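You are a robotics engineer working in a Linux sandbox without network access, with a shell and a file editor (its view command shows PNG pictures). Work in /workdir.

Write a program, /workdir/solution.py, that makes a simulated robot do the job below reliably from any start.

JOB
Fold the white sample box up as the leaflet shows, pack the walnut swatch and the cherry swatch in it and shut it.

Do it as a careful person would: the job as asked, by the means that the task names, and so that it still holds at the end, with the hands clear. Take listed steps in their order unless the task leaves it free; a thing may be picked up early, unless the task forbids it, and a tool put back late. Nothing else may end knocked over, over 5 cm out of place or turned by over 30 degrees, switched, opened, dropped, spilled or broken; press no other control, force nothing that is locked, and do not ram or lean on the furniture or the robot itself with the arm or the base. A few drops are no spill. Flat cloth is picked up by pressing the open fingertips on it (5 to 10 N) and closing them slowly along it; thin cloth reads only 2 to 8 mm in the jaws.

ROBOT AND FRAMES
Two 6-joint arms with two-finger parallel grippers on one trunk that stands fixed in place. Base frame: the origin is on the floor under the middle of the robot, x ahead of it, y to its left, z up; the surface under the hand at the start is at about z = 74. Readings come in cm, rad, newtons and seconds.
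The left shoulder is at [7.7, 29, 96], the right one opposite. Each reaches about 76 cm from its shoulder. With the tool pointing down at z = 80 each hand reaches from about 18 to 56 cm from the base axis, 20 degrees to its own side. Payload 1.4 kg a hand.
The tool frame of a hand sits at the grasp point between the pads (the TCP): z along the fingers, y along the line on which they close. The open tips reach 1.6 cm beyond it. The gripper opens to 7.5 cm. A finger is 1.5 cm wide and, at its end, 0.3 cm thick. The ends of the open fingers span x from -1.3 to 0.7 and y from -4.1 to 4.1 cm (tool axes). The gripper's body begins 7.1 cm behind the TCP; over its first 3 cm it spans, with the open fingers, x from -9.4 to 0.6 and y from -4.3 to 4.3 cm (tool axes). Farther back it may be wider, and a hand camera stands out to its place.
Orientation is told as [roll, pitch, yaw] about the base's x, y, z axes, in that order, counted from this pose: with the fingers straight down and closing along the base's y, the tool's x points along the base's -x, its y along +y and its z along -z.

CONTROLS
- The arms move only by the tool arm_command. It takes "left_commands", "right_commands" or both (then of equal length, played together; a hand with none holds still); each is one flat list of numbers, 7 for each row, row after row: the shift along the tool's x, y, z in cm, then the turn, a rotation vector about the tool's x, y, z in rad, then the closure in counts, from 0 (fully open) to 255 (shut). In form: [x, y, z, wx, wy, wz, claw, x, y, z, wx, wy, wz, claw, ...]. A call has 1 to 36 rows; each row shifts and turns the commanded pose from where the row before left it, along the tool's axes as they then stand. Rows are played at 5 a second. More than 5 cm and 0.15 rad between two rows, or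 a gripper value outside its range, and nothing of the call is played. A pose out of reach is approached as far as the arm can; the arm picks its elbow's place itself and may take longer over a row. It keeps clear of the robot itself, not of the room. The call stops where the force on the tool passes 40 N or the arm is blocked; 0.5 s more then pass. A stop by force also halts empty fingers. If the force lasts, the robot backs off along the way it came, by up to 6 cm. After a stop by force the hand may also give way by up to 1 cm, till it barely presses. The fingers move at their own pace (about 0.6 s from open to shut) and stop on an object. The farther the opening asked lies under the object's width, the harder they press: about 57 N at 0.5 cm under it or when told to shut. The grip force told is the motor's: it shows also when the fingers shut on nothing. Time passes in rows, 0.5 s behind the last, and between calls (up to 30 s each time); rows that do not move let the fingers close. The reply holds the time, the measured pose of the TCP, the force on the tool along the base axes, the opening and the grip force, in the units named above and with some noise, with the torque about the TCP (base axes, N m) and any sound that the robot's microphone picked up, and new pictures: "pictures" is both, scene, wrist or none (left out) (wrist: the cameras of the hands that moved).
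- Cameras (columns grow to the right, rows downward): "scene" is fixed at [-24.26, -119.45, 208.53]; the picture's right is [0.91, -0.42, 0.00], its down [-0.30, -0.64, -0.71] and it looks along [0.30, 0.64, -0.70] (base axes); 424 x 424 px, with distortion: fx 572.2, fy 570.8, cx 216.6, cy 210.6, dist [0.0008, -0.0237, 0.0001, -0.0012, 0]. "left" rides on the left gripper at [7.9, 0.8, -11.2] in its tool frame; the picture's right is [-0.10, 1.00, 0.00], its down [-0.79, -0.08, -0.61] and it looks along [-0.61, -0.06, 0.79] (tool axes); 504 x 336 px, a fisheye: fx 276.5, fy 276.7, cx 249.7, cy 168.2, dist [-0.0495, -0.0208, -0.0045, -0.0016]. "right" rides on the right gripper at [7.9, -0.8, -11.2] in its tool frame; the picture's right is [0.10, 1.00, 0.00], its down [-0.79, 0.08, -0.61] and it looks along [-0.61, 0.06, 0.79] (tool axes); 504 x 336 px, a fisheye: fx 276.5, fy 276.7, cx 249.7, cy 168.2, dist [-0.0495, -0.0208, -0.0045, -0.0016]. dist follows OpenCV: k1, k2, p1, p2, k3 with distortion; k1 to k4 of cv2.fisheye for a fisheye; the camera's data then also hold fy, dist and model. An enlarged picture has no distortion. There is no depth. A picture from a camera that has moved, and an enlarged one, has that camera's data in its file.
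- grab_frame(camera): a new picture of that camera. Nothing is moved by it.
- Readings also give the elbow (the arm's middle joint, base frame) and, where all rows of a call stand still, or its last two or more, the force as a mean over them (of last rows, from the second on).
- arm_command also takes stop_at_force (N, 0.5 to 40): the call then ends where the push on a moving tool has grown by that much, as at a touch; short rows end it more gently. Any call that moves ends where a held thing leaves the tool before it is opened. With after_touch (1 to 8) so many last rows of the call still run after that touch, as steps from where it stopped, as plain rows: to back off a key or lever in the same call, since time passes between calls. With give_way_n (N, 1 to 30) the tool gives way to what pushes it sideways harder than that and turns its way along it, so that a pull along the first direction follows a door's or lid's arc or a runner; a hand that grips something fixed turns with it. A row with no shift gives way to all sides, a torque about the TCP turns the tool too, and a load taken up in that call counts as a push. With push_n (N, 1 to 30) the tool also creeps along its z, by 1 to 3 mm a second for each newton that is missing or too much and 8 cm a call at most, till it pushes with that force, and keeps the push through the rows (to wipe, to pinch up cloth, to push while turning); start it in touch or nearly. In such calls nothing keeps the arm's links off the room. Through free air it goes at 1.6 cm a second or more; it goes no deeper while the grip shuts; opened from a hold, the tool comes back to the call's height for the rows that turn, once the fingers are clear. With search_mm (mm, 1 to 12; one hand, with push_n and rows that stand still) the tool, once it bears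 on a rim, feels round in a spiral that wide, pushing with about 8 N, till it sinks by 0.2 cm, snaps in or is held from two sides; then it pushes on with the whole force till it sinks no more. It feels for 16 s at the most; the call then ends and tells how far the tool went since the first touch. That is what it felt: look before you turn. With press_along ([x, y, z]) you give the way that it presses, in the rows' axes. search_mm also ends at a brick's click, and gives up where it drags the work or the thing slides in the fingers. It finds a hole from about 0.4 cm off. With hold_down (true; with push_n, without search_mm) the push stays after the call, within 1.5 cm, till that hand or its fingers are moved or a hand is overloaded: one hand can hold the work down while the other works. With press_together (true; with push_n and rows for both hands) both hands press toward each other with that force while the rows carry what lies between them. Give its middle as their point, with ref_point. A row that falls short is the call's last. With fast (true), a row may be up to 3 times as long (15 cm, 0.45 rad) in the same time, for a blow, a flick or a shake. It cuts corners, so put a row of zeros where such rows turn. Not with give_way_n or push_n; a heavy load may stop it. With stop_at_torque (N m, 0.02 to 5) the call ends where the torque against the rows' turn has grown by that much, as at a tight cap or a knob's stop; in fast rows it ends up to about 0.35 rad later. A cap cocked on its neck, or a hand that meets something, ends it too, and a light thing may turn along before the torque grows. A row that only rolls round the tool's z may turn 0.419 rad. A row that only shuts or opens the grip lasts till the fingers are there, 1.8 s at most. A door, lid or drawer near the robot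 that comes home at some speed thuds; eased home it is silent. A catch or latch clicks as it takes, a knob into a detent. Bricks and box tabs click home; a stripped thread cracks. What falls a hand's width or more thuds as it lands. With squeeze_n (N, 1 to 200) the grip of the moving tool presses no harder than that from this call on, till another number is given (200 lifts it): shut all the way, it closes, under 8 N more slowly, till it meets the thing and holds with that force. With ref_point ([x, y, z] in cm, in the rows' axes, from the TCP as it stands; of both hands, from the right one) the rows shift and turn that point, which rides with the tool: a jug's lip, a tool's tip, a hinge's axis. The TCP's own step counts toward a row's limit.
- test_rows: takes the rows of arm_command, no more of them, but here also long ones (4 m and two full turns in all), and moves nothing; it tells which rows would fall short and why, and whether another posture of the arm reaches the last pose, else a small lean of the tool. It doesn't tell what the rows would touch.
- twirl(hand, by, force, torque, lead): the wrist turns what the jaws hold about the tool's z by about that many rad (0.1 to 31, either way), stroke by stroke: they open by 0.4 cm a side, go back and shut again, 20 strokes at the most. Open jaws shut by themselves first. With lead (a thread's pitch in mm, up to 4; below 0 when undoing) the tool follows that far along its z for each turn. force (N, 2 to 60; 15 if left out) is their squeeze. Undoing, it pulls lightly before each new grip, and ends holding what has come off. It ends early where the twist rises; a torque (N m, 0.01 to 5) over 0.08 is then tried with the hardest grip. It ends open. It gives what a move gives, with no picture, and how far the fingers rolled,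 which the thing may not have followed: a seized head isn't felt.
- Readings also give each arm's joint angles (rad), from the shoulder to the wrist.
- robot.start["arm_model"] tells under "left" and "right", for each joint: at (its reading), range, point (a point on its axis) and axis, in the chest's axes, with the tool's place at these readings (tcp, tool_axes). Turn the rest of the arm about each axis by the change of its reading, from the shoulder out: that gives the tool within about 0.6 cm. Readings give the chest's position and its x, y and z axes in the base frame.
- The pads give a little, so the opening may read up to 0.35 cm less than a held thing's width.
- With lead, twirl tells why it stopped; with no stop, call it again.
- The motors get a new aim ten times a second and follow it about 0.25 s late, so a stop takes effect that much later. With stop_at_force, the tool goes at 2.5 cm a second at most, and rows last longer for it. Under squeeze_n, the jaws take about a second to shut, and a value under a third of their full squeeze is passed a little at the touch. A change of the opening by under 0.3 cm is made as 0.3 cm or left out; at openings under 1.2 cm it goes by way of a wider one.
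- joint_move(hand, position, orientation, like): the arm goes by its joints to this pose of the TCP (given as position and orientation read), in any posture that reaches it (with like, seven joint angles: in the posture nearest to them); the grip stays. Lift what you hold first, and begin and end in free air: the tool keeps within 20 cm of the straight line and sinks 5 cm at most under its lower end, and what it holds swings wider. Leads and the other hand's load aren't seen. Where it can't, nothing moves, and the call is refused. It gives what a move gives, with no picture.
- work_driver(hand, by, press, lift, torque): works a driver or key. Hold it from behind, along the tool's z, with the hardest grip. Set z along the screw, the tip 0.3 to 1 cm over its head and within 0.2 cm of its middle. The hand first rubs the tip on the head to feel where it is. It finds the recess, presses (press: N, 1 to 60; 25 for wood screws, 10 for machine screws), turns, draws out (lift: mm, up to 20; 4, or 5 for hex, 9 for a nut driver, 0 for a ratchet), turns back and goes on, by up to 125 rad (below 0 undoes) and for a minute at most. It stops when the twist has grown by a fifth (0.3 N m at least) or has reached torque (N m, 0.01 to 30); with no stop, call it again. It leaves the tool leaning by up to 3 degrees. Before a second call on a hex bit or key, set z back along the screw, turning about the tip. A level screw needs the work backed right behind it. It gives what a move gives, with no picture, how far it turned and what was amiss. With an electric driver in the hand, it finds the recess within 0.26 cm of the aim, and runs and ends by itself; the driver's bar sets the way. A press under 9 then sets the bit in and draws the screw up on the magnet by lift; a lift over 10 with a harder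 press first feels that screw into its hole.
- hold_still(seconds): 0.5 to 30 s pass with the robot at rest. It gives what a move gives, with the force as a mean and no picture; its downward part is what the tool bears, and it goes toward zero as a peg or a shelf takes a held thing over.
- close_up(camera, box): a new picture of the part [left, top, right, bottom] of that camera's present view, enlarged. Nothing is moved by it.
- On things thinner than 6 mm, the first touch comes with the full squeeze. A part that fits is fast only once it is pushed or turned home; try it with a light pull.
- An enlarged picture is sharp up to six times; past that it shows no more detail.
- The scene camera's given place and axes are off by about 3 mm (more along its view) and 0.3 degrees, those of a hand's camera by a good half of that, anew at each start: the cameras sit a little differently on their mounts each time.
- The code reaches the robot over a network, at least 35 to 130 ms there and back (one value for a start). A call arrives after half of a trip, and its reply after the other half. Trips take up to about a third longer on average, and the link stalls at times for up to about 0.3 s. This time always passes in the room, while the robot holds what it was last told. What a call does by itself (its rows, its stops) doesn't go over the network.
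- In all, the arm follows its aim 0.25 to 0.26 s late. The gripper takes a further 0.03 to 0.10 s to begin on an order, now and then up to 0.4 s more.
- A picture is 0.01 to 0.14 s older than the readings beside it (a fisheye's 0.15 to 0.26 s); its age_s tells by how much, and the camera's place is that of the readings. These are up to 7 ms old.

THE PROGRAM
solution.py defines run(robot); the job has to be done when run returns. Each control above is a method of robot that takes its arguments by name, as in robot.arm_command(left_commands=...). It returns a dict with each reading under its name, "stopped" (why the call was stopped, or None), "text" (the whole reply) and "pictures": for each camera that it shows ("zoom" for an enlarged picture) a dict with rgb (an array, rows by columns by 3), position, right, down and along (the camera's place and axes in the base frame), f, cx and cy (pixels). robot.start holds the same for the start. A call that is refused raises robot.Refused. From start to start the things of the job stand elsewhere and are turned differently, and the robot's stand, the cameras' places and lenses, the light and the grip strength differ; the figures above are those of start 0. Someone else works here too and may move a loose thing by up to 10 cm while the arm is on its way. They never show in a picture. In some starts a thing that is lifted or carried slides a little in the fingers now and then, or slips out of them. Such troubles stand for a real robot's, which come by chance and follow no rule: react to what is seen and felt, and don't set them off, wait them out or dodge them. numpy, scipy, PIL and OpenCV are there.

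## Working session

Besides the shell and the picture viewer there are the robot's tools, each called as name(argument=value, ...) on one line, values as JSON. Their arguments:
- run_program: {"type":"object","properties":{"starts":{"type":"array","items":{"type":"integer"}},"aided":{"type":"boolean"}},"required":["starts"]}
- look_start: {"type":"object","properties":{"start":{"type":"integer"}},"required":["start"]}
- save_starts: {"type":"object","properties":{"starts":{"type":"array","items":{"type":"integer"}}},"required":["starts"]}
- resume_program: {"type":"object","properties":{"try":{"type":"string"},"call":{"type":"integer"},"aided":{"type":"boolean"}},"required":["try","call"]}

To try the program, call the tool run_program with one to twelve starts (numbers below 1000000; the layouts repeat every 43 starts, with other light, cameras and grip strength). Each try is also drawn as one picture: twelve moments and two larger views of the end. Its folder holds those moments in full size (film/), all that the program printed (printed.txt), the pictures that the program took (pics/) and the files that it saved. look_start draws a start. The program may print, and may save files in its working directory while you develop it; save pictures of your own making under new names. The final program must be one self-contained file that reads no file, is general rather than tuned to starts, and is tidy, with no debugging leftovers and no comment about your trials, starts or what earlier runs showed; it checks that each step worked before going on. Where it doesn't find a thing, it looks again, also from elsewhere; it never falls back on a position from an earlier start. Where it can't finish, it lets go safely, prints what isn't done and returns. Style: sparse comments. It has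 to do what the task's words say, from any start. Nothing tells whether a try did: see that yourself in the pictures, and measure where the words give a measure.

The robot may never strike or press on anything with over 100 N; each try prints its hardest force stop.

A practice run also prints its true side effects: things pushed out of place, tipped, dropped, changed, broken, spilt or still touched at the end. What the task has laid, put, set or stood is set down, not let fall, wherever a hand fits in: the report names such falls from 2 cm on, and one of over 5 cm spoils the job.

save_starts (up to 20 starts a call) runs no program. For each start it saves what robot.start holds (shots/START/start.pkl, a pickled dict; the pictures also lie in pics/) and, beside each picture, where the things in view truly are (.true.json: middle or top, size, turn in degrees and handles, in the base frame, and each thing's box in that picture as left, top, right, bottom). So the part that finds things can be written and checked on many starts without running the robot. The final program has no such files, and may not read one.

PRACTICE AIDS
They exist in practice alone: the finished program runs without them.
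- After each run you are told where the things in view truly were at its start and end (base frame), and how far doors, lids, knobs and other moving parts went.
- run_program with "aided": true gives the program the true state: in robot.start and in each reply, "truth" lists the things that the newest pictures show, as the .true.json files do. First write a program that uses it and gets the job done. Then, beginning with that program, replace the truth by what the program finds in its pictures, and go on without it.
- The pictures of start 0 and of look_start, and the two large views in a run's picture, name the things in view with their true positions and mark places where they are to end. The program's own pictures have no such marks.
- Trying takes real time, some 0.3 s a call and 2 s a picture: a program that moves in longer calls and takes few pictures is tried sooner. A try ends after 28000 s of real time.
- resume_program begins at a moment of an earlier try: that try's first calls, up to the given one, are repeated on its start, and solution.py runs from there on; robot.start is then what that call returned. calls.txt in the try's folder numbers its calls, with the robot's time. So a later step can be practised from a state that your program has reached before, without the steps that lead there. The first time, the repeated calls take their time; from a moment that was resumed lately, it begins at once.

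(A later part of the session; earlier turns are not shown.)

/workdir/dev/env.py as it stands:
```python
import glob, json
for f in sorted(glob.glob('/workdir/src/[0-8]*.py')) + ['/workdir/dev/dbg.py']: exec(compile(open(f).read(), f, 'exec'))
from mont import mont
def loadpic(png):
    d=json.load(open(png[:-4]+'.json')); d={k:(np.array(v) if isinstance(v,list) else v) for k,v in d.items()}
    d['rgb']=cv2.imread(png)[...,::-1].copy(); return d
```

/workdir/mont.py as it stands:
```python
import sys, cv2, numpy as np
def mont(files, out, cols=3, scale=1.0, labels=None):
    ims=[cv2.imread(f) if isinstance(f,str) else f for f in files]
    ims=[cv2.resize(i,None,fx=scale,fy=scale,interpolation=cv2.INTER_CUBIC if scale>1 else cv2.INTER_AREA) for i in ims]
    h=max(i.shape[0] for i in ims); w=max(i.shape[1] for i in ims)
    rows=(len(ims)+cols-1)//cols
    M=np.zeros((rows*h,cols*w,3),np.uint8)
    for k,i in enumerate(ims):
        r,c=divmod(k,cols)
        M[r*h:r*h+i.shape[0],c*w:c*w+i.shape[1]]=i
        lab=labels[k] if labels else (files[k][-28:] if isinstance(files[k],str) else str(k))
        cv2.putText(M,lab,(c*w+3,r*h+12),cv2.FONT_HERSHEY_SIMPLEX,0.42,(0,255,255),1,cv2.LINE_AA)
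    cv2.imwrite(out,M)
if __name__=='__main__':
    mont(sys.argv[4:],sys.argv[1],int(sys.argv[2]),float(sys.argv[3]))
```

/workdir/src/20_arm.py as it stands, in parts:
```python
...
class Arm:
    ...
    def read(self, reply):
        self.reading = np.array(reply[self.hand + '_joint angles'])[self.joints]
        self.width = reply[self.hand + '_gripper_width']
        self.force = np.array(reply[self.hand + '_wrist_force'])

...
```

```bash
cd /workdir; cat src/70_hands.py dev/dbg.py dev/tasks.py dev/ops.py
```

```text
# Carrying strokes out

class Hands(Planner):

    def go(self, arm, steps, **options):
        if not self.play({arm: [(arm.solve(step)[1], step.width) for step in steps]}, **options):
            raise Trouble(f'the {arm.hand} arm was stopped')

    def reach(self, arm, step, wait=1):
        """Bring a hand to a step through free air; the other hand makes way if it has to."""
        q, other = arm.solve(step)[0], self.other(arm)
        if not other.holding and self.room(arm, q, step.width, self.other_balls(arm)) < 2:
            self.park(other)
        self.travel(arm, q, step.width, wait)

    def park(self, arm):
        self.travel(arm, arm.ik(np.array([29, 42 * arm.side, 91.0]), down(0)), wait=0)

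    def hold(self, arm, step):
        """Press on the card; a step above the table pinches a wall first."""
        pinch = step.at[2] > self.table + 1
        near = step.raised(0 if pinch else 0.7)
        self.reach(arm, step.raised(4.5 if pinch else 2), wait=0)
        self.go(arm, [near], wait=1)
        self.settle(arm, arm.solve(near)[0], 0.4)
        arm.holding = step
        if pinch:
            self.grip(arm, 0, wait=0, squeeze_n=30)
            step = step._replace(at=arm.where(step.point), width=np.float64(0))
        self.go(arm, [step.raised(0), step], pace=2)

    def let_go(self, *arms):
        paths = {}
        for arm in arms:
            if arm.holding:
                step, arm.holding = arm.holding, None
                step = step._replace(at=arm.where(step.point))
                rest, clear = (arm.solve(step.raised(h))[0] for h in (0, 4.5 if step.at[2] > self.table + 1 else 2.5))
                paths[arm] = [(rest, None), (rest, step.width), (rest, None), (clear, None)]
        if paths:
            self.play(paths, pace=3, squeeze_n=200)

    def follow(self, strokes, gain=0.7, pace=2.5, **options):
        """Take steps one by one, adding to their loads what the last ones turned out to lack."""
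        extra = {arm: 0 for arm in strokes}
        for steps in zip(*strokes.values()):
            paths = {arm: [(arm.solve(step)[1] + extra[arm], step.width)] for arm, step in zip(strokes, steps)}
            if not self.play(paths, pace=pace, **options):
                raise Trouble('an arm was stopped')
            for arm, step in zip(strokes, steps):
                lag = step.at - arm.where(step.point)
                self.trace(arm, step, lag, extra[arm])
                if step.force[2] < -6 and lag[2] < 0.5:
                    step = step._replace(at=step.at - lag[2] * Z)
                extra[arm] = 0.7 * extra[arm] + gain * (arm.solve(step)[0] - arm.q)
                strain = norm(arm.fk(arm.q + extra[arm])[0] - arm.fk(arm.q)[0])
                extra[arm] *= 4 / max(strain, 4)

    def prepare(self, task, hands=HANDS):
        """Set the holding hand, bring the working one to its first step and look; gives it and its steps."""
        plan = self.plan(task, hands=hands)
        if plan.merit <= 0:
            raise Trouble('out of reach')
        arm, other = plan.arm, self.other(plan.arm)
        first = task.stroke(self.box.shape(), *plan.option)[0][0]
        q = arm.solve(task.steps._make(a[task.options.index(plan.option)] for a in task.steps))[1]
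        clear = self.room(arm, q, OPEN, self.other_balls(arm)).min() > 0.5
        self.let_go(arm, *([] if clear and plan.hold else [other]))
        if plan.hold and not other.holding:
            self.hold(other, plan.hold)
        elif not clear:
            self.park(other)
        self.reach(arm, first, wait=2)
        self.box.may_have_moved(0.3, 1)
        self.trace_plan(plan, self.look(arm))
        return arm, [step for step, _ in task.stroke(self.box.shape(), *plan.option)]

    def slide(self, goal, angle):
        """Drag the blank towards a place, with both hands if it is to be turned by an angle as well."""
        shape = self.box.shape()
        centre, flat = shape.t[0], [name for i, name in enumerate(NAMES) if shape.R[i, 2, 2] > 0.998]
        spots = [(name, u, v) for name, v in (('base', -4), ('base', 0), ('base', 4), ('front', -10.5), ('inner', -15.5),
                                              ('lid', 16), ('lid', 23)) for u in (-5, 0, 5) if name in flat]

        def rated(arm, way, angle, width, press):
            shares = np.linspace(0, 1, 2 + int(max(norm(way) / 4, abs(angle) / 10)))
            strokes = []
            for (name, u, v), yaw, pitch in product(spots, range(-90, 91, 30), (0, 14, 28, 40)):
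                arm_of = shape.at(name, u, v, CARD) - centre
                path = np.array([centre + f * way + turn(Z, f * angle) @ arm_of for f in shares])
                pull = unit(np.gradient(path, axis=0))
                R = down(yaw, pitch, yaw)
                strokes.append([Step(at, R, lowest(R), width, press * (0.4 * d * (f > 0) - Z))
                                for at, d, f in zip(path, pull, shares)])
            steps = stacked(strokes)
            good, merit, balls = self.rate(arm, steps, card_room(Step(*(a[:, :1] for a in steps)), [shape], ()))
            merit = merit - 0.3 * (1 + steps.R[good, 0, 2, 2])
            order = [i for i in np.argsort(-merit) if merit[i] > 0.2]
            return [(merit[i], strokes[good[i]], balls[1, i]) for i in order]

        way, strokes = (goal - centre) * [1, 1, 0], None
        if abs(angle) > 4:
            left, right = ({tuple(c[1][0].at): c for c in rated(arm, way, angle, 0, 8)[::-1]}.values()
                           for arm in self.arms.values())
            pairs = [(min(a[0], b[0], 1) + min(span, 30) / 20, a, b) for a, b in product(left, right)
                     if (span := norm(a[1][0].at - b[1][0].at)) > 16]
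            for _, a, b in sorted(pairs, key=lambda pair: -pair[0]):
                if min(map(ball_gap, a[2], b[2])) > 1.5:
                    strokes = dict(zip(self.arms.values(), (a[1], b[1])))
                    break
        for share in (1, 0.6, 0.3):
            if strokes is None:
                angle = 0
                ways = [(c[0] - 0.02 * norm(c[1][0].at - centre), arm, c[1])
                        for arm in self.arms.values() for c in rated(arm, share * way, 0, 5, 9)]
                if ways:
                    strokes, way = dict([max(ways, key=lambda w: w[0])[1:]]), share * way
        if strokes is None:
            raise Trouble('the blank is out of reach')
        for arm, steps in strokes.items():
            other, q = self.other(arm), arm.solve(stacked([steps]))[1][0]
            if other not in strokes and self.room(arm, q, 5, self.other_balls(arm)).min() < 2:
                self.park(other)
            self.hold(arm, steps[0])
        self.follow({arm: steps[1:] for arm, steps in strokes.items()}, pace=1)
        before = np.array([steps[0].at for steps in strokes.values()])
        after = np.array([arm.where(steps[0].point) for arm, steps in strokes.items()])
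        self.let_go(*strokes)
        angle = (bearing(after[-1] - after[0]) - bearing(before[-1] - before[0]) + 180) % 360 - 180
        self.box.x[:2] = (after.mean(0) + turn(Z, angle) @ (centre - before.mean(0)))[:2]
        self.box.x[5] += rad(angle)
        self.box.may_have_moved(1.0, 4)


import pickle, os, sys, time
np.set_printoptions(precision=2, suppress=True, linewidth=170)
SHORT = {'left side': 'near side', 'right side': 'far side', 'left front ear': 'near front ear', 'right front ear': 'far front ear',
         'left back ear': 'near back ear', 'right back ear': 'far back ear', 'front wall': 'front', 'wall top': 'top', 'inner wall': 'inner',
         'back wall': 'back', 'lid': 'lid', 'lid flap': 'tuck', 'left lid wing': 'near wing', 'right lid wing': 'far wing'}
ABBR = {n: ''.join(w[0] for w in n.split()).upper() if ' ' in n else n for n in NAMES}
def truth(rep): return {t['name'].replace('white sample box ', ''): t for t in rep.get('truth', [])}
def true_angles(rep): return {SHORT[n]: t['now'] for n, t in truth(rep).items() if n in SHORT}
class Counted:
    def __init__(s, robot, n=0): s.r = robot; s.n = n; s.start = robot.start; s.Refused = robot.Refused
    def __getattr__(s, k):
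        f = getattr(s.r, k)
        def g(*a, **kw):
            s.n += 1; rep = f(*a, **kw)
            if k == 'arm_command':
                odd = [l for l in rep['text'].split('\n') if not l.startswith(('time_s', 'left_', 'right_', 'chest', 'left joints', 'right joints', 'stops so far'))]
                if odd: log('   !!', ' | '.join(odd)[:300])
            return rep
        return g
def log(*a):
    with open('log.txt', 'a') as f: print(*a, file=f)
def local(c, p): s = c.box.shape(); return s.R[0].T @ (p - s.t[0])
def st(c, tag='', arm=None, point=TIP):
    t = truth(c.reply).get('white sample box'); T = true_angles(c.reply)
    a = ' '.join('%s=%.0f' % (ABBR[k], T[k]) for k in NAMES if k in T and abs(T[k]) > 1.5)
    s = ''
    if arm: s = '%s %s w%.2f F%s' % (arm.hand[0], local(c, arm.where(point)).round(1), arm.width, np.round(c.box.shape().R[0].T @ arm.force).astype(int))
    log('#%d' % c.robot.n, tag, s, a, t and (*t['centre'], t['yaw'], t['tilt']))
def cheat(c, angles=True):
    """Take the box state from the truth."""
    T = truth(c.reply); t = T['white sample box']
    c.box.x[:2] = t['centre'][:2]
    if abs(deg(c.box.x[5]) - t['yaw']) > 0.6: c.box.x[5] = rad(t['yaw'])
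    if angles:
        for k, v in true_angles(c.reply).items(): c.box.x[6 + NAMES.index(k)] = rad(v)
def draw(c, view, name=None):
    im = view.rgb[..., ::-1].copy(); shape = c.box.shape()
    idx, face, P, uv, n = view.across(shape, *shape.seen(view.eye))
    good = dict(zip(*view.matched)) if hasattr(view, 'matched') else {}
    for i, p in zip(idx, uv): cv2.circle(im, tuple(int(v * 16) for v in p), 14, (0, 200, 0) if good.get(i) else (0, 0, 255), -1, cv2.LINE_AA, 4)
    if name: cv2.imwrite(name, im)
    return im
def keep(c, name):
    r = c.robot; c.robot = None; c.n = r.n
    pickle.dump(c.__dict__ | {'arms': {h: a.__dict__ | {'holding': a.holding and tuple(a.holding)} for h, a in c.arms.items()}, 'box': {k: v for k, v in c.box.__dict__.items() if k != 'arms'}}, open('state_%d.pkl' % r.n, 'wb'))
    c.robot = r; log('KEEP', name, 'call', r.n)
def restore(path, robot=None, cls=None):
    d = pickle.load(open(path, 'rb')); cls = cls or Cell
    c = cls.__new__(cls); c.__dict__.update(d); c.arms = {}
    for h, v in d['arms'].items(): a = Arm.__new__(Arm); a.__dict__.update(Arm(pickle.load(open('/workdir/shots/11/start.pkl', 'rb')), h).__dict__ if 'links' not in v else {}); a.__dict__.update({k: x for k, x in v.items() if k != 'range' or 'links' in v}); c.arms[h] = a; a.holding = a.holding and Step(*a.holding)
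    c.box = Tracker.__new__(Tracker); c.box.__dict__.update(d['box']); c.box.arms = c.arms
    if robot: c.robot = Counted(robot, d['n']); c.take(robot.start)
    return c
def side_shot(c, P, r=8):
    pic = c.scene; M = np.array([pic['right'], pic['down'], pic['along']]); q = M @ (P - pic['position'])
    u, v, w = pic['f'] * q[0] / q[2] + pic['cx'], pic['f'] * q[1] / q[2] + pic['cy'], r * pic['f'] / q[2]
    c.robot.close_up(camera='scene', box=[int(max(0, u - w)), int(max(0, v - w)), int(min(424, u + w)), int(min(424, v + w))])
def begin(robot, cls=None):
    c = (cls or Cell)(Counted(robot)); c.scene = {k: v for k, v in robot.start['pictures']['scene'].items() if k != 'rgb'}
    cheat(c); return c
def park(c, arm):
    c.travel(arm, arm.ik(np.array([28, 46 * arm.side, 92.]), down(0)))
def calibrate(c):
    S = c.box.shape()
    for h in HANDS:
        arm = c.arms[h]; park(c, c.other(arm))
        for u, v, z, yaw, lean, to in ((2, 4, 16, 0, 15, 0), (-2, -4, 10, -90, 20, -90), (-6, 6, 8, 50, 25, 0), (0, 2, 12, -45, 0, 0)):
            s = arm.side
            q = arm.ik(S.at('base', u, v * s, z), down(yaw * s, lean, to * s))
            if arm.margin(q) < 0.05 or c.room(arm, q, None, c.other_balls(arm)) < 1: log('skip'); continue
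            c.travel(arm, q, wait=2); t = time.time(); sh = c.look(arm)
            log(h, '%.2f' % sh, c.box.x[:3], deg(c.box.x[5]).round(2), deg(arm.offset), '%.1fs' % (time.time() - t))
ALONG = {'inner': (-2.4, -1.2, 0, 1.2, 2.4), 'side': (-5.5, -3, 0, 3, 5.5), 'wing': (19.3, 21, 22.8, 24.5), 'tuck': (-5.5, -3, 0, 3, 5.5)}
def t_nip(S, name):
    al = ALONG[name.split()[-1]]
    return Task(S, lambda s, *o: nip(s, name, *o), product(al, (1, -1), (-28, -14, 0, 14, 28)), [name], liking=lambda a, b, p: -abs(p) / 40 - abs(a - np.mean(al)) / 50)
def t_sweep(S, name, limit=180):
    s = 1 if 'far' in name else -1
    if 'side' in name: holds = pressing(S, [('base', s * u, v) for u in (-5, -1.5) for v in (-6, -3, 0, 3, 6)], 25)
    elif 'wing' in name: holds = pressing(S, [('lid', s * u, v) for u in (-5, -1.5) for v in (17, 19.5, 22, 25)], 20)
    else: holds = pressing(S, [('lid', u, v) for u in (-4.5, 0, 4.5) for v in (16, 18)], 20)
    return Task(S, lambda sh, *o: sweep(sh, name, limit, *o), product(ALONG[name.split()[-1]], (1, -1), (-28, -14, 0, 14, 28), ((0, 0), (12, 12), (12, 32))), [name], holds, liking=lambda a, b, p, l: -abs(p) / 60 + l[0] / 40)
def t_ear(S, name):
    e = 1 if 'back' in name else -1; side = name.split()[0] + ' side'
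    opts = [(1, p) for p in (5, 15, 24)] + [(-1, p) for p in (18, 25, 32)]
    return Task(S, lambda sh, *o: fold_ear(sh, name, *o), opts, [name, side], pressing(S, [('base', u, -e * v) for u in (-4, 0, 4) for v in (2, 6, 10)], 16),
                liking=lambda b, p: 0.2 * b - abs(p - 20) / 100)
FRONT = ['front', 'top', 'inner']
def t_raise(S):
    return Task(S, raise_front, product((-2.2, 0, 2.2), (1, -1), (-28, -14, 0, 14, 28)), FRONT, leaning(S, [('base', 0, v) for v in (3, 5.5)], 25, S.R[0, :, 1]), liking=lambda a, b, p: -abs(p) / 60 - abs(a) / 20)
def t_roll(S):
    return Task(S, roll_front, product((-2.2, 0, 2.2), (1, -1), (-28, -14, 0, 14, 28)), FRONT + ['near front ear', 'far front ear'], leaning(S, [('base', 0, v) for v in (3, 5.5)], 25, S.R[0, :, 1]), liking=lambda a, b, p: -abs(p) / 60 - abs(a) / 20)
LIDDED = ['lid', 'tuck', 'back']
def in_base(S): return leaning(S, [('base', u, v) for u in (-4, 0, 4) for v in (-2, 1.5)], 14, S.R[0, :, 1] * -1)
def t_lift(S):
    return Task(S, lift_lid, product(('near wing', 'far wing'), (1, -1), (0, 8, 16)), ['near wing', 'far wing'], in_base(S))
def t_swing(S):
    return Task(S, swing_lid, product((-3, 0, 3), range(-90, 91, 30), (48, 55), [False]), LIDDED, in_base(S), liking=lambda a, y, l, h: l / 50 - abs(a) / 20)
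def t_shut(S):
    return Task(S, swing_lid, product((-3, 0, 3), range(-90, 91, 30), (48, 55), [True]), LIDDED, liking=lambda a, y, l, h: l / 50 - abs(a) / 20)
def t_carry(S, middle, yaw, u):
    goal = S.at('base', u, 1.2, CARD + 0.85)
    return Task(S, lambda s, *o: carry(middle, yaw, goal, bearing(S.R[0, :, 1]), *o), product((0, 180), (-24, -12, 0, 12, 24, 36), (0, 180)), liking=lambda b, p, f: -abs(p) / 30)

def t_tuck(S):
    return Task(S, tuck_in, product((-3, 0, 3), (1, -1), (-28, -14, 0, 14, 28)), FRONT + LIDDED, liking=lambda a, b, p: -abs(p) / 40 - abs(a) / 10)
DRY = 'dry' in os.getcwd()
class Dev(Hands):
    def trace(c, arm, step, lag, extra):
        B = c.box.shape().R[0]; _, _, pts, ax = arm.fk(arm.q); at = arm.where(step.point)
        F = np.linalg.lstsq(cross(ax, at - pts) / np.array([70, 130, 100, 10, 10, 10])[:, None], (arm.aim - arm.reading) * SERVO / [70, 130, 100, 10, 10, 10], rcond=None)[0]
        T = true_angles(c.reply); t = truth(c.reply).get('white sample box')
        if getattr(c, 'verbose', 0): log('    %s at %s lag %s F %s ff %s w%.1f' % (arm.hand[0], local(c, at).round(1), (lag @ B).round(1), (F @ B).round(0), (step.force @ B).round(0), arm.width), ' '.join('%s=%.0f' % (ABBR[k], T[k]) for k in getattr(c, 'watch', ()) if k in T), t and (*t['centre'][:2], t['yaw']))
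    def trace_plan(c, plan, share):
        h = plan.hold
        log('  plan', plan.arm.hand, plan.option, 'merit %.2f' % plan.merit, h and (local(c, h.at).round(0), round(bearing(-h.R[:, 0])), round(deg(np.arcsin(h.R[2, 0])))), 'look %.2f' % share, c.box.x[:2], '%.1f' % deg(c.box.x[5]))
        assert DRY or share > 0.25
    def sync(c, name=None, guess=None):
        T = true_angles(c.reply)
        if DRY: T = {name: guess} if name else {}
        for k, v in T.items(): c.box.expect(k, v, 1.5 if abs(v) > 1 else 0)
    def view(c, arm=None):
        S = c.box.shape(); arm = arm or c.arms['left']
        for z, lean in ((13, 10), (11, 25), (9, 35)):
            step = Step(S.at('base', -1, 4 * arm.side, z), down(-30 * arm.side, lean, -30 * arm.side))
            q = arm.solve(step)[0]
            if arm.margin(q) > 0.05 and c.room(arm, q) > 0.5: break
        c.reach(arm, step, wait=2); sh = c.look(arm); t = truth(c.reply)['white sample box']
        log('  view %.2f' % sh, c.box.x[:2], '%.1f' % deg(c.box.x[5]), t['centre'][:2], t['yaw']); assert DRY or sh > 0.4
    def place(c, x, y, yaw):
        c.watch = ()
        for _ in range(3):
            if norm(c.box.x[:2] - [x, y]) < 1.2 and abs(yaw - deg(c.box.x[5])) < 5: return
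            c.slide(np.array([x, y, 0.]), yaw - deg(c.box.x[5])); log('  slid', c.box.x[:2], '%.1f' % deg(c.box.x[5])); c.view()
    def do_nip(c, name):
        arm, steps = c.prepare(t_nip(c.box.shape(), name))
        c.go(arm, steps[1:2], wait=1); c.settle(arm, arm.solve(steps[1])[0])
        c.go(arm, steps[2:4], pace=2); c.grip(arm, 0, wait=1, squeeze_n=18); st(c, 'shut', arm, steps[4].point)
        shift = (arm.where(steps[4].point) - steps[4].at) * [1, 1, 0]
        steps = [s._replace(at=s.at + shift) for s in steps]
        c.go(arm, [s._replace(width=s.width) for s in steps[4:9]], pace=3) if DRY else c.play({arm: [(arm.solve(s)[1], 0) for s in steps[4:9]]}, pace=3)
        st(c, 'up', arm, steps[4].point); assert not c.reply['stopped']
        c.go(arm, steps[9:], pace=3, wait=1, squeeze_n=200); st(c, 'nip done'); c.sync(name, 15)
    def do_sweep(c, name, limit=180):
        c.watch = [name] + ([name.split()[0] + e for e in (' front ear', ' back ear')] if 'side' in name else ['back', 'lid'])
        arm, steps = c.prepare(t_sweep(c.box.shape(), name, limit))
        c.go(arm, steps[1:2], wait=1); c.settle(arm, arm.solve(steps[1])[0]); c.go(arm, steps[2:3])
        c.follow({arm: steps[3:-4]})
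        c.go(arm, steps[-4:-1], pace=3); c.let_go(c.other(arm)); c.play({arm: [(arm.solve(steps[-1])[0], None)]}) or c.resume(arm); st(c, 'sweep done'); c.sync(name, 75)
    def do_ear(c, name, tidy):
        c.watch = [name, name.split()[0] + ' side']
        arm, steps = c.prepare(t_ear(c.box.shape(), name))
        c.go(arm, steps[1:2], wait=1); c.settle(arm, arm.solve(steps[1])[0])
        c.follow({arm: steps[2:9]}, gain=0.5)
        c.go(arm, steps[9:12], pace=3); st(c, 'ear')
        if tidy:
            c.go(arm, steps[12:14], pace=3); c.follow({arm: steps[14:15] * 2}); c.go(arm, steps[15:], pace=3)
        c.let_go(c.other(arm)); st(c, 'ear done'); c.sync(name, 90)
    def do_raise(c):
        c.watch = FRONT + ['near front ear', 'far front ear', 'near side', 'far side']
        arm, steps = c.prepare(t_raise(c.box.shape()))
        c.go(arm, steps[1:2], wait=1); c.settle(arm, arm.solve(steps[1])[0]); c.go(arm, steps[2:3])
        c.follow({arm: steps[3:-4]}, gain=0.5)
        c.go(arm, steps[-4:], pace=3); st(c, 'raise done'); c.sync('front', 50); assert c.box.angle('front') > 30
        if DRY: c.sync('top', 40)
    def do_roll(c):
        c.watch = FRONT + ['near front ear', 'far front ear', 'near side', 'far side']
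        arm, steps = c.prepare(t_roll(c.box.shape()))
        c.go(arm, steps[1:2], wait=1); c.settle(arm, arm.solve(steps[1])[0])
        c.follow({arm: steps[2:-3]}, gain=0.5)
        c.play({arm: [(arm.solve(steps[-3])[1], 0)]}, wait=4, squeeze_n=25); st(c, 'pinched', arm)
        for S in (35, 50, 200):
            if arm.width > 1.15: c.grip(arm, 0, wait=5, squeeze_n=S); st(c, 'pinched %d' % S, arm)
        c.go(arm, steps[-2:-1], wait=1, squeeze_n=200); st(c, 'opened', arm)
        c.go(arm, steps[-1:], pace=3); c.let_go(c.other(arm)); st(c, 'roll done'); c.sync('front', 90)
    def do_lift(c):
        c.watch = LIDDED + ['near wing', 'far wing']
        arm, steps = c.prepare(t_lift(c.box.shape()))
        c.go(arm, steps[1:2], wait=1); c.settle(arm, arm.solve(steps[1])[0], 0.3); c.grip(arm, 0, wait=0, squeeze_n=9); st(c, 'pinched', arm)
        c.follow({arm: steps[3:-4]}, gain=0.4)
        c.go(arm, steps[-4:-2], pace=2.5); c.go(arm, steps[-2:], pace=2.5, wait=2, squeeze_n=200); st(c, 'lift done'); c.sync('back', 20)
    def do_swing(c):
        c.watch = LIDDED + ['near wing', 'far wing']
        arm, steps = c.prepare(t_swing(c.box.shape()))
        c.go(arm, steps[1:2], wait=1); c.follow({arm: steps[2:-4]}, gain=0.4)
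        c.go(arm, steps[-4:], pace=2.5, wait=1); c.let_go(c.other(arm)); st(c, 'swing done'); c.sync('back', 42)
    def do_pack(c, name, u):
        t = truth(c.robot.r.start if name not in truth(c.reply) else c.reply).get(name) or c.known[name]
        task = t_carry(c.box.shape(), np.array(t['centre']) + 0.05 * Z, t['yaw'], u); plan = c.plan(task); arm = plan.arm
        steps = [s for s, _ in task.stroke(None, *plan.option)]; log('  carry', plan.arm.hand, plan.option, plan.merit)
        c.reach(arm, steps[0]); c.go(arm, [steps[1].raised(2)], wait=1); c.settle(arm, arm.solve(steps[1].raised(2))[0]); c.go(arm, steps[1:2], pace=2, wait=1)
        c.grip(arm, 0, wait=0, squeeze_n=30); st(c, 'gripped', arm)
        c.play({arm: [(arm.solve(steps[3].raised(2))[0], None)]}, pace=3)
        o = c.other(arm); q = arm.solve(steps[4])[0]
        if c.room(arm, q, 5, c.other_balls(arm)) < 3: c.park(o)
        c.travel(arm, q, None); c.settle(arm, q)
        c.play({arm: [(arm.solve(steps[5]._replace(force=-3 * Z))[1], None)]}, pace=2, wait=1); st(c, 'down', arm)
        c.go(arm, [steps[6], steps[6]], wait=1, squeeze_n=200); c.go(arm, steps[7:]); log('  ', truth(c.reply).get(name))
    def do_shut(c):
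        c.watch = LIDDED; S = c.box.shape()
        task = t_shut(S); plan = c.plan(task, hands=['left']); arm = plan.arm; o = c.other(arm)
        two = c.plan(t_tuck(S.folded({'back': 90, 'lid': 62})), hands=['right']); log(plan.option, plan.merit, two.option, two.merit)
        steps = [s for s, _ in task.stroke(S, *plan.option)]
        c.reach(arm, steps[0], wait=0)
        hand = Across(S, 'front', *two.option); g = lambda v, z, w=0.0, roll=-35: hand.step(hand.OUTER, S.at('base', two.option[0], v, z), w, roll)
        c.reach(o, g(-10.5, 7)); c.go(o, [g(-9.6, 2.2)], wait=1); c.settle(o, o.solve(g(-9.6, 2.2))[0]); c.go(o, [g(-8.7, 2.2)]); st(c, 'stop', o)
        v = c.verbose; c.verbose = 0
        c.go(arm, steps[1:2], wait=1); c.follow({arm: steps[2:11]}, gain=0.4); c.verbose = v
        c.sync('lid', 64); c.sync('back', 90); push = [s for s, _ in tuck_in(c.box.shape(), *two.option)]
        c.go(o, [g(-11, 2.4), g(-14, 7), g(-13, 13), push[0]], wait=2); st(c, 'over', o); keep(c, 'over')
        c.box.may_have_moved(0.5, 2); log('look', c.look(o), c.box.x[:2], [round(c.box.angle(k)) for k in LIDDED])
        S = c.box.shape(); steps = [s for s, _ in task.stroke(S, *plan.option)]; push = [s for s, _ in tuck_in(S, *two.option)]
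        c.go(o, push[1:2], wait=1); c.settle(o, o.solve(push[1])[0])
        c.follow({o: push[2:4]}, gain=0.5)
        c.go(arm, steps[11:15], pace=3, wait=1); c.settle(arm, arm.solve(steps[14])[0]); st(c, 'behind', arm)
        V_ = S.R[0, :, 1]
        c.follow({o: push[4:-3], arm: [steps[15]._replace(force=-V_ * (V_ @ s.force)) for s in push[4:-3]]}, gain=0.5)
        c.play({o: [(o.solve(push[-3])[1], None)], arm: [(arm.solve(steps[15])[1], None)]}, pace=2, wait=1)
        st(c, 'unloaded', o); keep(c, 'unloaded'); c.go(o, push[-2:-1], pace=2, wait=3); st(c, 'released', o); c.go(o, push[-1:], pace=2, wait=1); st(c, 'up', o); keep(c, 'released')
        assert DRY or true_angles(c.reply)['lid'] > 72
        top = lambda lid, F, up=0: hand.step(0, S.folded({'back': 90, 'lid': lid}).at('lid', two.option[0], 26.3, 0) + up * Z, 0.0, -14, -F * Z)
        c.go(o, [top(77, 0, 2), top(77, 0, 2), top(77, 0, 0.5)], pace=3)
        c.follow({o: [top(82, 3), top(86, 4), top(89, 4), top(90.5, 6), top(90.5, 10)]}, pace=1.5, gain=0.4); keep(c, 'pressed')
        c.go(o, [top(90, 0), top(90, 0, 5)], pace=2, wait=3); st(c, 'shut done'); c.go(arm, [steps[14], steps[13]]); c.park(arm); st(c, 'parked')
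        for _ in range(2): c.take(c.robot.hold_still(seconds=8)); log({k: true_angles(c.reply).get(k) for k in LIDDED})
```

```bash
cd /workdir; for e in e16 e19 e20 e25 e26 e27 e31 e32 e33 dry maps; do echo "#### $e"; cat dev/$e.py; done; cat lg.sh
```

```text
#### e16
def run(robot):
    c = restore('/workdir/runs/016_start11/state_12.pkl', robot, Dev); st(c, 'start')
    c.view(c.arms['right'])
    c.place(34, 12, 0); keep(c, 'placed')
    for name, pose in (('far side', None), ('near side', (41, 10, 0))):
        if pose: c.place(*pose); keep(c, 'placed')
        c.do_nip(name); keep(c, 'nip'); assert c.box.angle(name) > 10
        c.do_sweep(name); keep(c, 'sweep'); assert c.box.angle(name) > 60
    c.place(39.5, 4, 0)
    for name in ('near front ear', 'far front ear', 'near back ear', 'far back ear'):
        c.do_ear(name); keep(c, name); assert c.box.angle(name) > 60
#### e19
def run(robot):
    c = restore('/workdir/runs/037_start11/state_194.pkl', robot, Dev); st(c, 'start')
    for name in ('near back ear', 'far back ear', 'near front ear', 'far front ear'):
        c.do_ear(name, 'front' in name); keep(c, name); assert c.box.angle(name) > 60
#### e20
def run(robot):
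    c = restore('/workdir/runs/038_start11/state_277.pkl', robot, Dev); st(c, 'start')
    c.do_nip('inner'); assert c.box.angle('inner') + c.box.angle('top') > 6; keep(c, 'pried')
    c.do_raise(); keep(c, 'raised')
    c.do_roll(); keep(c, 'rolled')
#### e25
def run(robot):
    c = restore('/workdir/runs/046_start11/state_325.pkl', robot, Dev)
    def show(tag, arm):
        T = true_angles(c.reply); a = [T[k] for k in FRONT]
        log('#%d' % c.robot.n, tag, local(c, arm.where()).round(1), 'w%.2f' % arm.width, np.round(arm.force), a, '%.1f' % sum(a), truth(c.reply)['white sample box']['centre'][:2])
        return a[1] > 82
    S = c.box.shape(); arm = c.arms['right']; hand = Across(S, 'front', 0, -1, 14)
    def mid(z, w, F=0): return hand.step(0, hand.on(z, 90, -0.4), w, 0, -F * Z)
    c.go(arm, [mid(5.5, 3.5), mid(1.3, 3.5)], pace=2, wait=1); c.settle(arm, arm.solve(mid(1.3, 3.5))[0]); show('in', arm)
    for sq, F in ((6, 0), (6, 8), (12, 0), (12, 14), (25, 0), (25, 26), (6, 10)):
        c.play({arm: [(arm.solve(mid(1.3, 1.0, F))[1], 0)]}, pace=1.5, wait=4, squeeze_n=sq)
        if show('S%d F%d' % (sq, F), arm): break
        if F: c.go(arm, [mid(1.3, 2.0), mid(1.3, 2.0)], wait=1); show('  open', arm)
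    c.go(arm, [mid(1.3, 3.5)], wait=1, squeeze_n=200); c.go(arm, [mid(6.5, 3.5)], wait=1); show('out', arm); keep(c, 'x')
#### e26
def run(robot):
    c = restore('/workdir/runs/049_start11/state_340.pkl', robot, Dev)
    def show(tag, arm):
        T = true_angles(c.reply); a = [T[k] for k in FRONT + ['far side', 'near side']]
        log('#%d' % c.robot.n, tag, local(c, arm.where()).round(1), 'w%.2f' % arm.width, np.round(arm.force), a, truth(c.reply)['white sample box']['centre'][:2])
    c.box.may_have_moved(0.5, 1); c.sync(); arm = c.arms['right']; log('look', c.look(arm), c.box.x[:2])
    S = c.box.shape(); hand = Across(S, 'front', 0, -1, 14)
    def top(h, F=0): return hand.step(0, hand.on(4.95 + h, 90, -0.6), 0.0, 0, -F * Z)
    c.go(arm, [top(1.5), top(0.7)], pace=2, wait=2); c.settle(arm, arm.solve(top(0.7))[0], 0.15); show('over', arm)
    for F in (5, 10, 16, 24, 30):
        c.go(arm, [top(0, F)], pace=1.5, wait=2); show('F%d' % F, arm)
    c.go(arm, [top(0), top(3)], pace=3, wait=1); show('out', arm); c.sync(); keep(c, 'seated')
    c.place(37, -10, 0); st(c); keep(c, 'placed')
    c.do_nip('far wing'); assert c.box.angle('far wing') > 8
    c.do_sweep('far wing'); keep(c, 'far wing')
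#### e27
def run(robot):
    c = restore('/workdir/runs/051_start11/state_438.pkl', robot, Dev)
    c.place(42.5, -9, -2); keep(c, 'placed')
    c.do_nip('near wing'); assert c.box.angle('near wing') > 8
    c.do_sweep('near wing'); keep(c, 'near wing')
    c.do_nip('tuck'); assert c.box.angle('tuck') > 8
    c.do_sweep('tuck'); keep(c, 'tuck')
#### e31
def run(robot):
    c = restore('/workdir/runs/059_start11/state_518.pkl', robot, Dev); c.verbose = 0
    c.known = {'walnut swatch': {'centre': [37.3, -25.7, 74.8], 'yaw': -38}, 'cherry swatch': {'centre': [58.8, -20.7, 74.8], 'yaw': 63}}
    c.do_lift(); assert c.box.angle('back') > 8; c.do_swing(); keep(c, 'lifted'); assert c.box.angle('back') > 25
    c.do_pack('cherry swatch', 3.7); c.do_pack('walnut swatch', -3.7); keep(c, 'packed'); c.verbose = 1
    c.do_shut(); keep(c, 'shut')
#### e32
def run(robot):
    c = restore('/workdir/runs/060_start11/state_568.pkl', robot, Dev); c.verbose = 1
    c.do_shut(); keep(c, 'shut')
#### e33
def run(robot):
    c = Cell(Counted(robot)); t0 = time.time()
    views = []
    for x, y, z, yaw, lean in ((27, 30, 99, 0, 12), (30, 26, 104, -12, 38), (35, 34, 96, -85, 8), (35, 14, 96, 70, 8)):
        for arm in sorted(c.arms.values(), key=lambda a: -a.side * a.where()[1]):
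            s = arm.side
            q = arm.ik(np.array([x, s * y, z * 1.]), down(s * yaw, lean, s * yaw))
            if y < 20:
                c.travel(c.other(arm), c.other(arm).ik(np.array([30, -s * 42, 93.]), down(0)))
            log(arm.hand, '%.2f %.1f' % (arm.margin(q), c.room(arm, q, None, c.other_balls(arm))))
            c.travel(arm, q, wait=2)
            pic = c.robot.close_up(camera=arm.hand, box=WIDE)['pictures']['zoom']
            views.append((arm.hand, pic, {k: v for k, v in c.reply.items() if k != 'pictures'}))
    for arm in c.arms.values(): c.travel(arm, arm.ik(np.array([30, arm.side * 45, 93.]), down(0)))
    scene = c.robot.close_up(camera='scene', box=[0, 0, 424, 424])
    pickle.dump((views, scene), open('survey.pkl', 'wb')); log('time', time.time() - t0)
#### dry
# kinematic dry run of solution.py:  python3 - START|RUNDIR/state.pkl < dev/dry.py
import sys, os, runpy, pickle, json, glob, numpy as np
os.makedirs('/tmp/dry', exist_ok=True); os.chdir('/tmp/dry')
if os.path.exists('log.txt'): os.remove('log.txt')
G = runpy.run_path('/workdir/solution.py'); globals().update({k: G[k] for k in ('Arm', 'rv', 'down', 'Rotation', 'read_pose', 'restore')})
class Fake:
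    class Refused(Exception): pass
    def __init__(s, arg):
        if arg.isdigit():
            s.start = pickle.load(open(f'/workdir/shots/{arg}/start.pkl', 'rb'))
            d = json.load(open(glob.glob(f'/workdir/shots/{arg}/pics/*scene.true.json')[0])); s.start['truth'] = d if isinstance(d, list) else d['things']
            s.arms = {h: Arm(s.start, h) for h in ('left', 'right')}
        else:
            c = restore('/workdir/runs/' + arg); s.start = c.reply; s.arms = c.arms
        s.rep = dict(s.start); s.pose = {h: a.aim_pose for h, a in s.arms.items()}; s.q = {h: a.aim for h, a in s.arms.items()}
    def arm_command(s, **k):
        s.rep = dict(s.rep, stopped=None, text='')
        for h, a in s.arms.items():
            rows = np.reshape(k.get(h + '_commands', []), (-1, 7)); p, R = s.pose[h]
            assert len(rows) <= 36
            for r in rows:
                assert np.linalg.norm(r[:3]) <= 5 and np.linalg.norm(r[3:6]) <= 0.15 and 0 <= r[6] <= 255, r
                p, R = p + R @ r[:3], R @ rv(r[3:6]); s.q[h] = a.ik(p, R)
                if a.margin(s.q[h] + a.offset) < 0: s.rep['text'] = 'LIMIT %s %s' % (h, s.q[h].round(2))
                s.rep[h + '_gripper_width'] = 7.5 * (1 - r[6] / 255)
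            s.pose[h] = p, R; j = np.zeros(7); j[a.joints] = s.q[h]
            s.rep[h + '_joint angles'] = j; s.rep[h + '_position'] = p; s.rep[h + '_orientation'] = Rotation.from_matrix(R @ down()).as_euler('xyz')
        s.rep['text'] = s.rep['text'] or 'time_s'
        return s.rep
    def joint_move(s, **k): return s.rep
    def hold_still(s, **k): return s.rep
    def close_up(s, camera, box):
        p, R = s.pose.get(camera, s.pose['left'])
        return {'pictures': {'zoom': dict(rgb=np.full((504, 504, 3), 99, np.uint8), f=117., cx=252, cy=252, position=p + R @ [7.9, 0, -11.2], right=R @ [0, 1, 0], down=R @ [-.79, 0, -.613], along=R @ [-.613, 0, .79])}}
try: G['run'](Fake(sys.argv[1]))
finally:
    L = open('log.txt').read().split('\n') if os.path.exists('log.txt') else []
    print(len(L), 'lines;', *[l for l in L if 'LIMIT' in l or 'margin' in l][:8], sep='\n')
#### maps
exec(open('dev/env.py').read()); exec(open('dev/tasks.py').read())
class R0: start=pickle.load(open('shots/11/start.pkl','rb'))
c=Planner(R0); S0=Shape(np.eye(3),74*Z,np.zeros(len(NAMES)))
def maps(tasks, yaws=(-30,0,30), xs=range(44,27,-2), ys=range(24,-21,-4)):
    print('y from',ys[0],'to',ys[-1],'step',ys[1]-ys[0],'| yaws',yaws)
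    for nm,task in tasks.items():
        t=time.time(); print(nm)
        for x in xs:
            print(x,' | '.join(''.join((lambda p: '.' if p.merit<=0 else (p.arm.hand[0] if p.merit<0.8 else p.arm.hand[0].upper()))(c.plan(task,turn(Z,w),np.array([x,y,0.]))) for y in ys) for w in yaws))
        print('  %.0f ms a plan'%(1000*(time.time()-t)/len(xs)/len(ys)/len(yaws)))
def why(task, x, y, yaw, top=6):
    R, t = turn(Z, yaw), np.array([x, y, 0.]); rows = []
    for arm in c.arms.values():
        steps = task.steps.moved(R, t); q, aim = arm.solve(steps)
        m = 10 * np.minimum(arm.margin(q), arm.margin(aim)) - 0.3
        (p, Rr), (to, To) = arm.fk(q)[:2], arm.fk(aim)[:2]
        tw = np.arccos(np.minimum((np.sum(Rr * To, (2, 3)) - 1) / 2, 1)); sn = 8 * (1 - np.maximum(norm(to - p, axis=2) / 11.5, tw / 0.35))
        pl = np.minimum(block_gap(arm.balls(q, steps.width), *PLATFORM), block_gap(arm.balls(aim, steps.width), *PLATFORM)) - 0.5
        for i, o in enumerate(task.options):
            k = m[i].argmin(); lim = np.minimum(np.minimum(q[i, k], aim[i, k]) - arm.range[:, 0], arm.range[:, 1] - np.maximum(q[i, k], aim[i, k])).argmin()
            rows.append((min(task.room[i], m[i].min(), sn[i].min(), pl[i].min()), arm.hand, o, 'card %.1f joint %.1f (step %d j%d) strain %.1f (%d) platform %.1f' % (task.room[i], m[i].min(), k, lim, sn[i].min(), sn[i].argmin(), pl[i].min())))
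    for r in sorted(rows, key=lambda r: -r[0])[:top]: print('%.2f' % r[0], *r[1:])
    print('plan', c.plan(task, R, t).merit, 'holds', task.holds and len(task.holds.at))
UP={'near side':90,'far side':90,'near front ear':90,'far front ear':90,'near back ear':90,'far back ear':90}
cat $(ls -d runs/* | tail -1)/log.txt | sed -E "s/, 74.[12]//; s/ (FS|FFE|FBE|NS|NFE|NBE|front|top|inner)=(8[6-9]|9[0-2])//g" | cut -c1-200
```

```bash
cd /workdir; python3 - <<'E'
exec(open('dev/env.py').read())
for s in (14,38):
    views,scene=pickle.load(open(f'runs/063_start{s}/survey.pkl','rb'))
    ims=[v[1]['rgb'] for v in views]+[scene['pictures']['zoom']['rgb']]
    ims=[cv2.resize(i,(420,420)) for i in ims]
    im=np.vstack([np.hstack(ims[i:i+3]) for i in (0,3,6)])
    cv2.imwrite(f'view/sv{s}.png',im[...,::-1])
    print([v[0] for v in views], scene['pictures']['zoom']['rgb'].shape, scene['pictures']['zoom']['f'])
E
cat shots/14/pics/*scene.true.json | python3 -c "
import json,sys
d=json.load(sys.stdin); d=d if isinstance(d,list) else d['things']
for t in d: print({k:v for k,v in t.items()}) if 'box ' not in t['name'] else 0"
```

```text
['left', 'right', 'left', 'right', 'left', 'right', 'left', 'right'] (424, 424, 3) 569.4
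['left', 'right', 'right', 'left', 'right', 'left', 'left', 'right'] (424, 424, 3) 569.4
{'name': 'white sample box', 'centre': [26.1, 15.4, 74.1], 'size': [19.3, 16.3, 0.3], 'yaw': 25.0, 'tilt': 0, 'foot_top_z': [74.0, 74.3], 'box': [200, 192, 293, 249]}
{'name': 'walnut swatch', 'centre': [21.5, -15.6, 74.8], 'size': [11.0, 4.8, 1.7], 'yaw': 142.0, 'tilt': 0, 'foot_top_z': [74.0, 75.7], 'box': [208, 289, 264, 331]}
{'name': 'cherry swatch', 'centre': [37.2, -13.2, 74.8], 'size': [11.0, 4.8, 1.7], 'yaw': -108.0, 'tilt': 0, 'foot_top_z': [74.0, 75.7], 'box': [295, 274, 326, 321]}
{'name': 'leaflet', 'centre': [58.2, 34.7, 87.3], 'size': [42.0, 19.3, 26.5], 'yaw': -78.0, 'tilt': 0, 'foot_top_z': [74.0, 100.5], 'box': [288, 52, 433, 222]}
```

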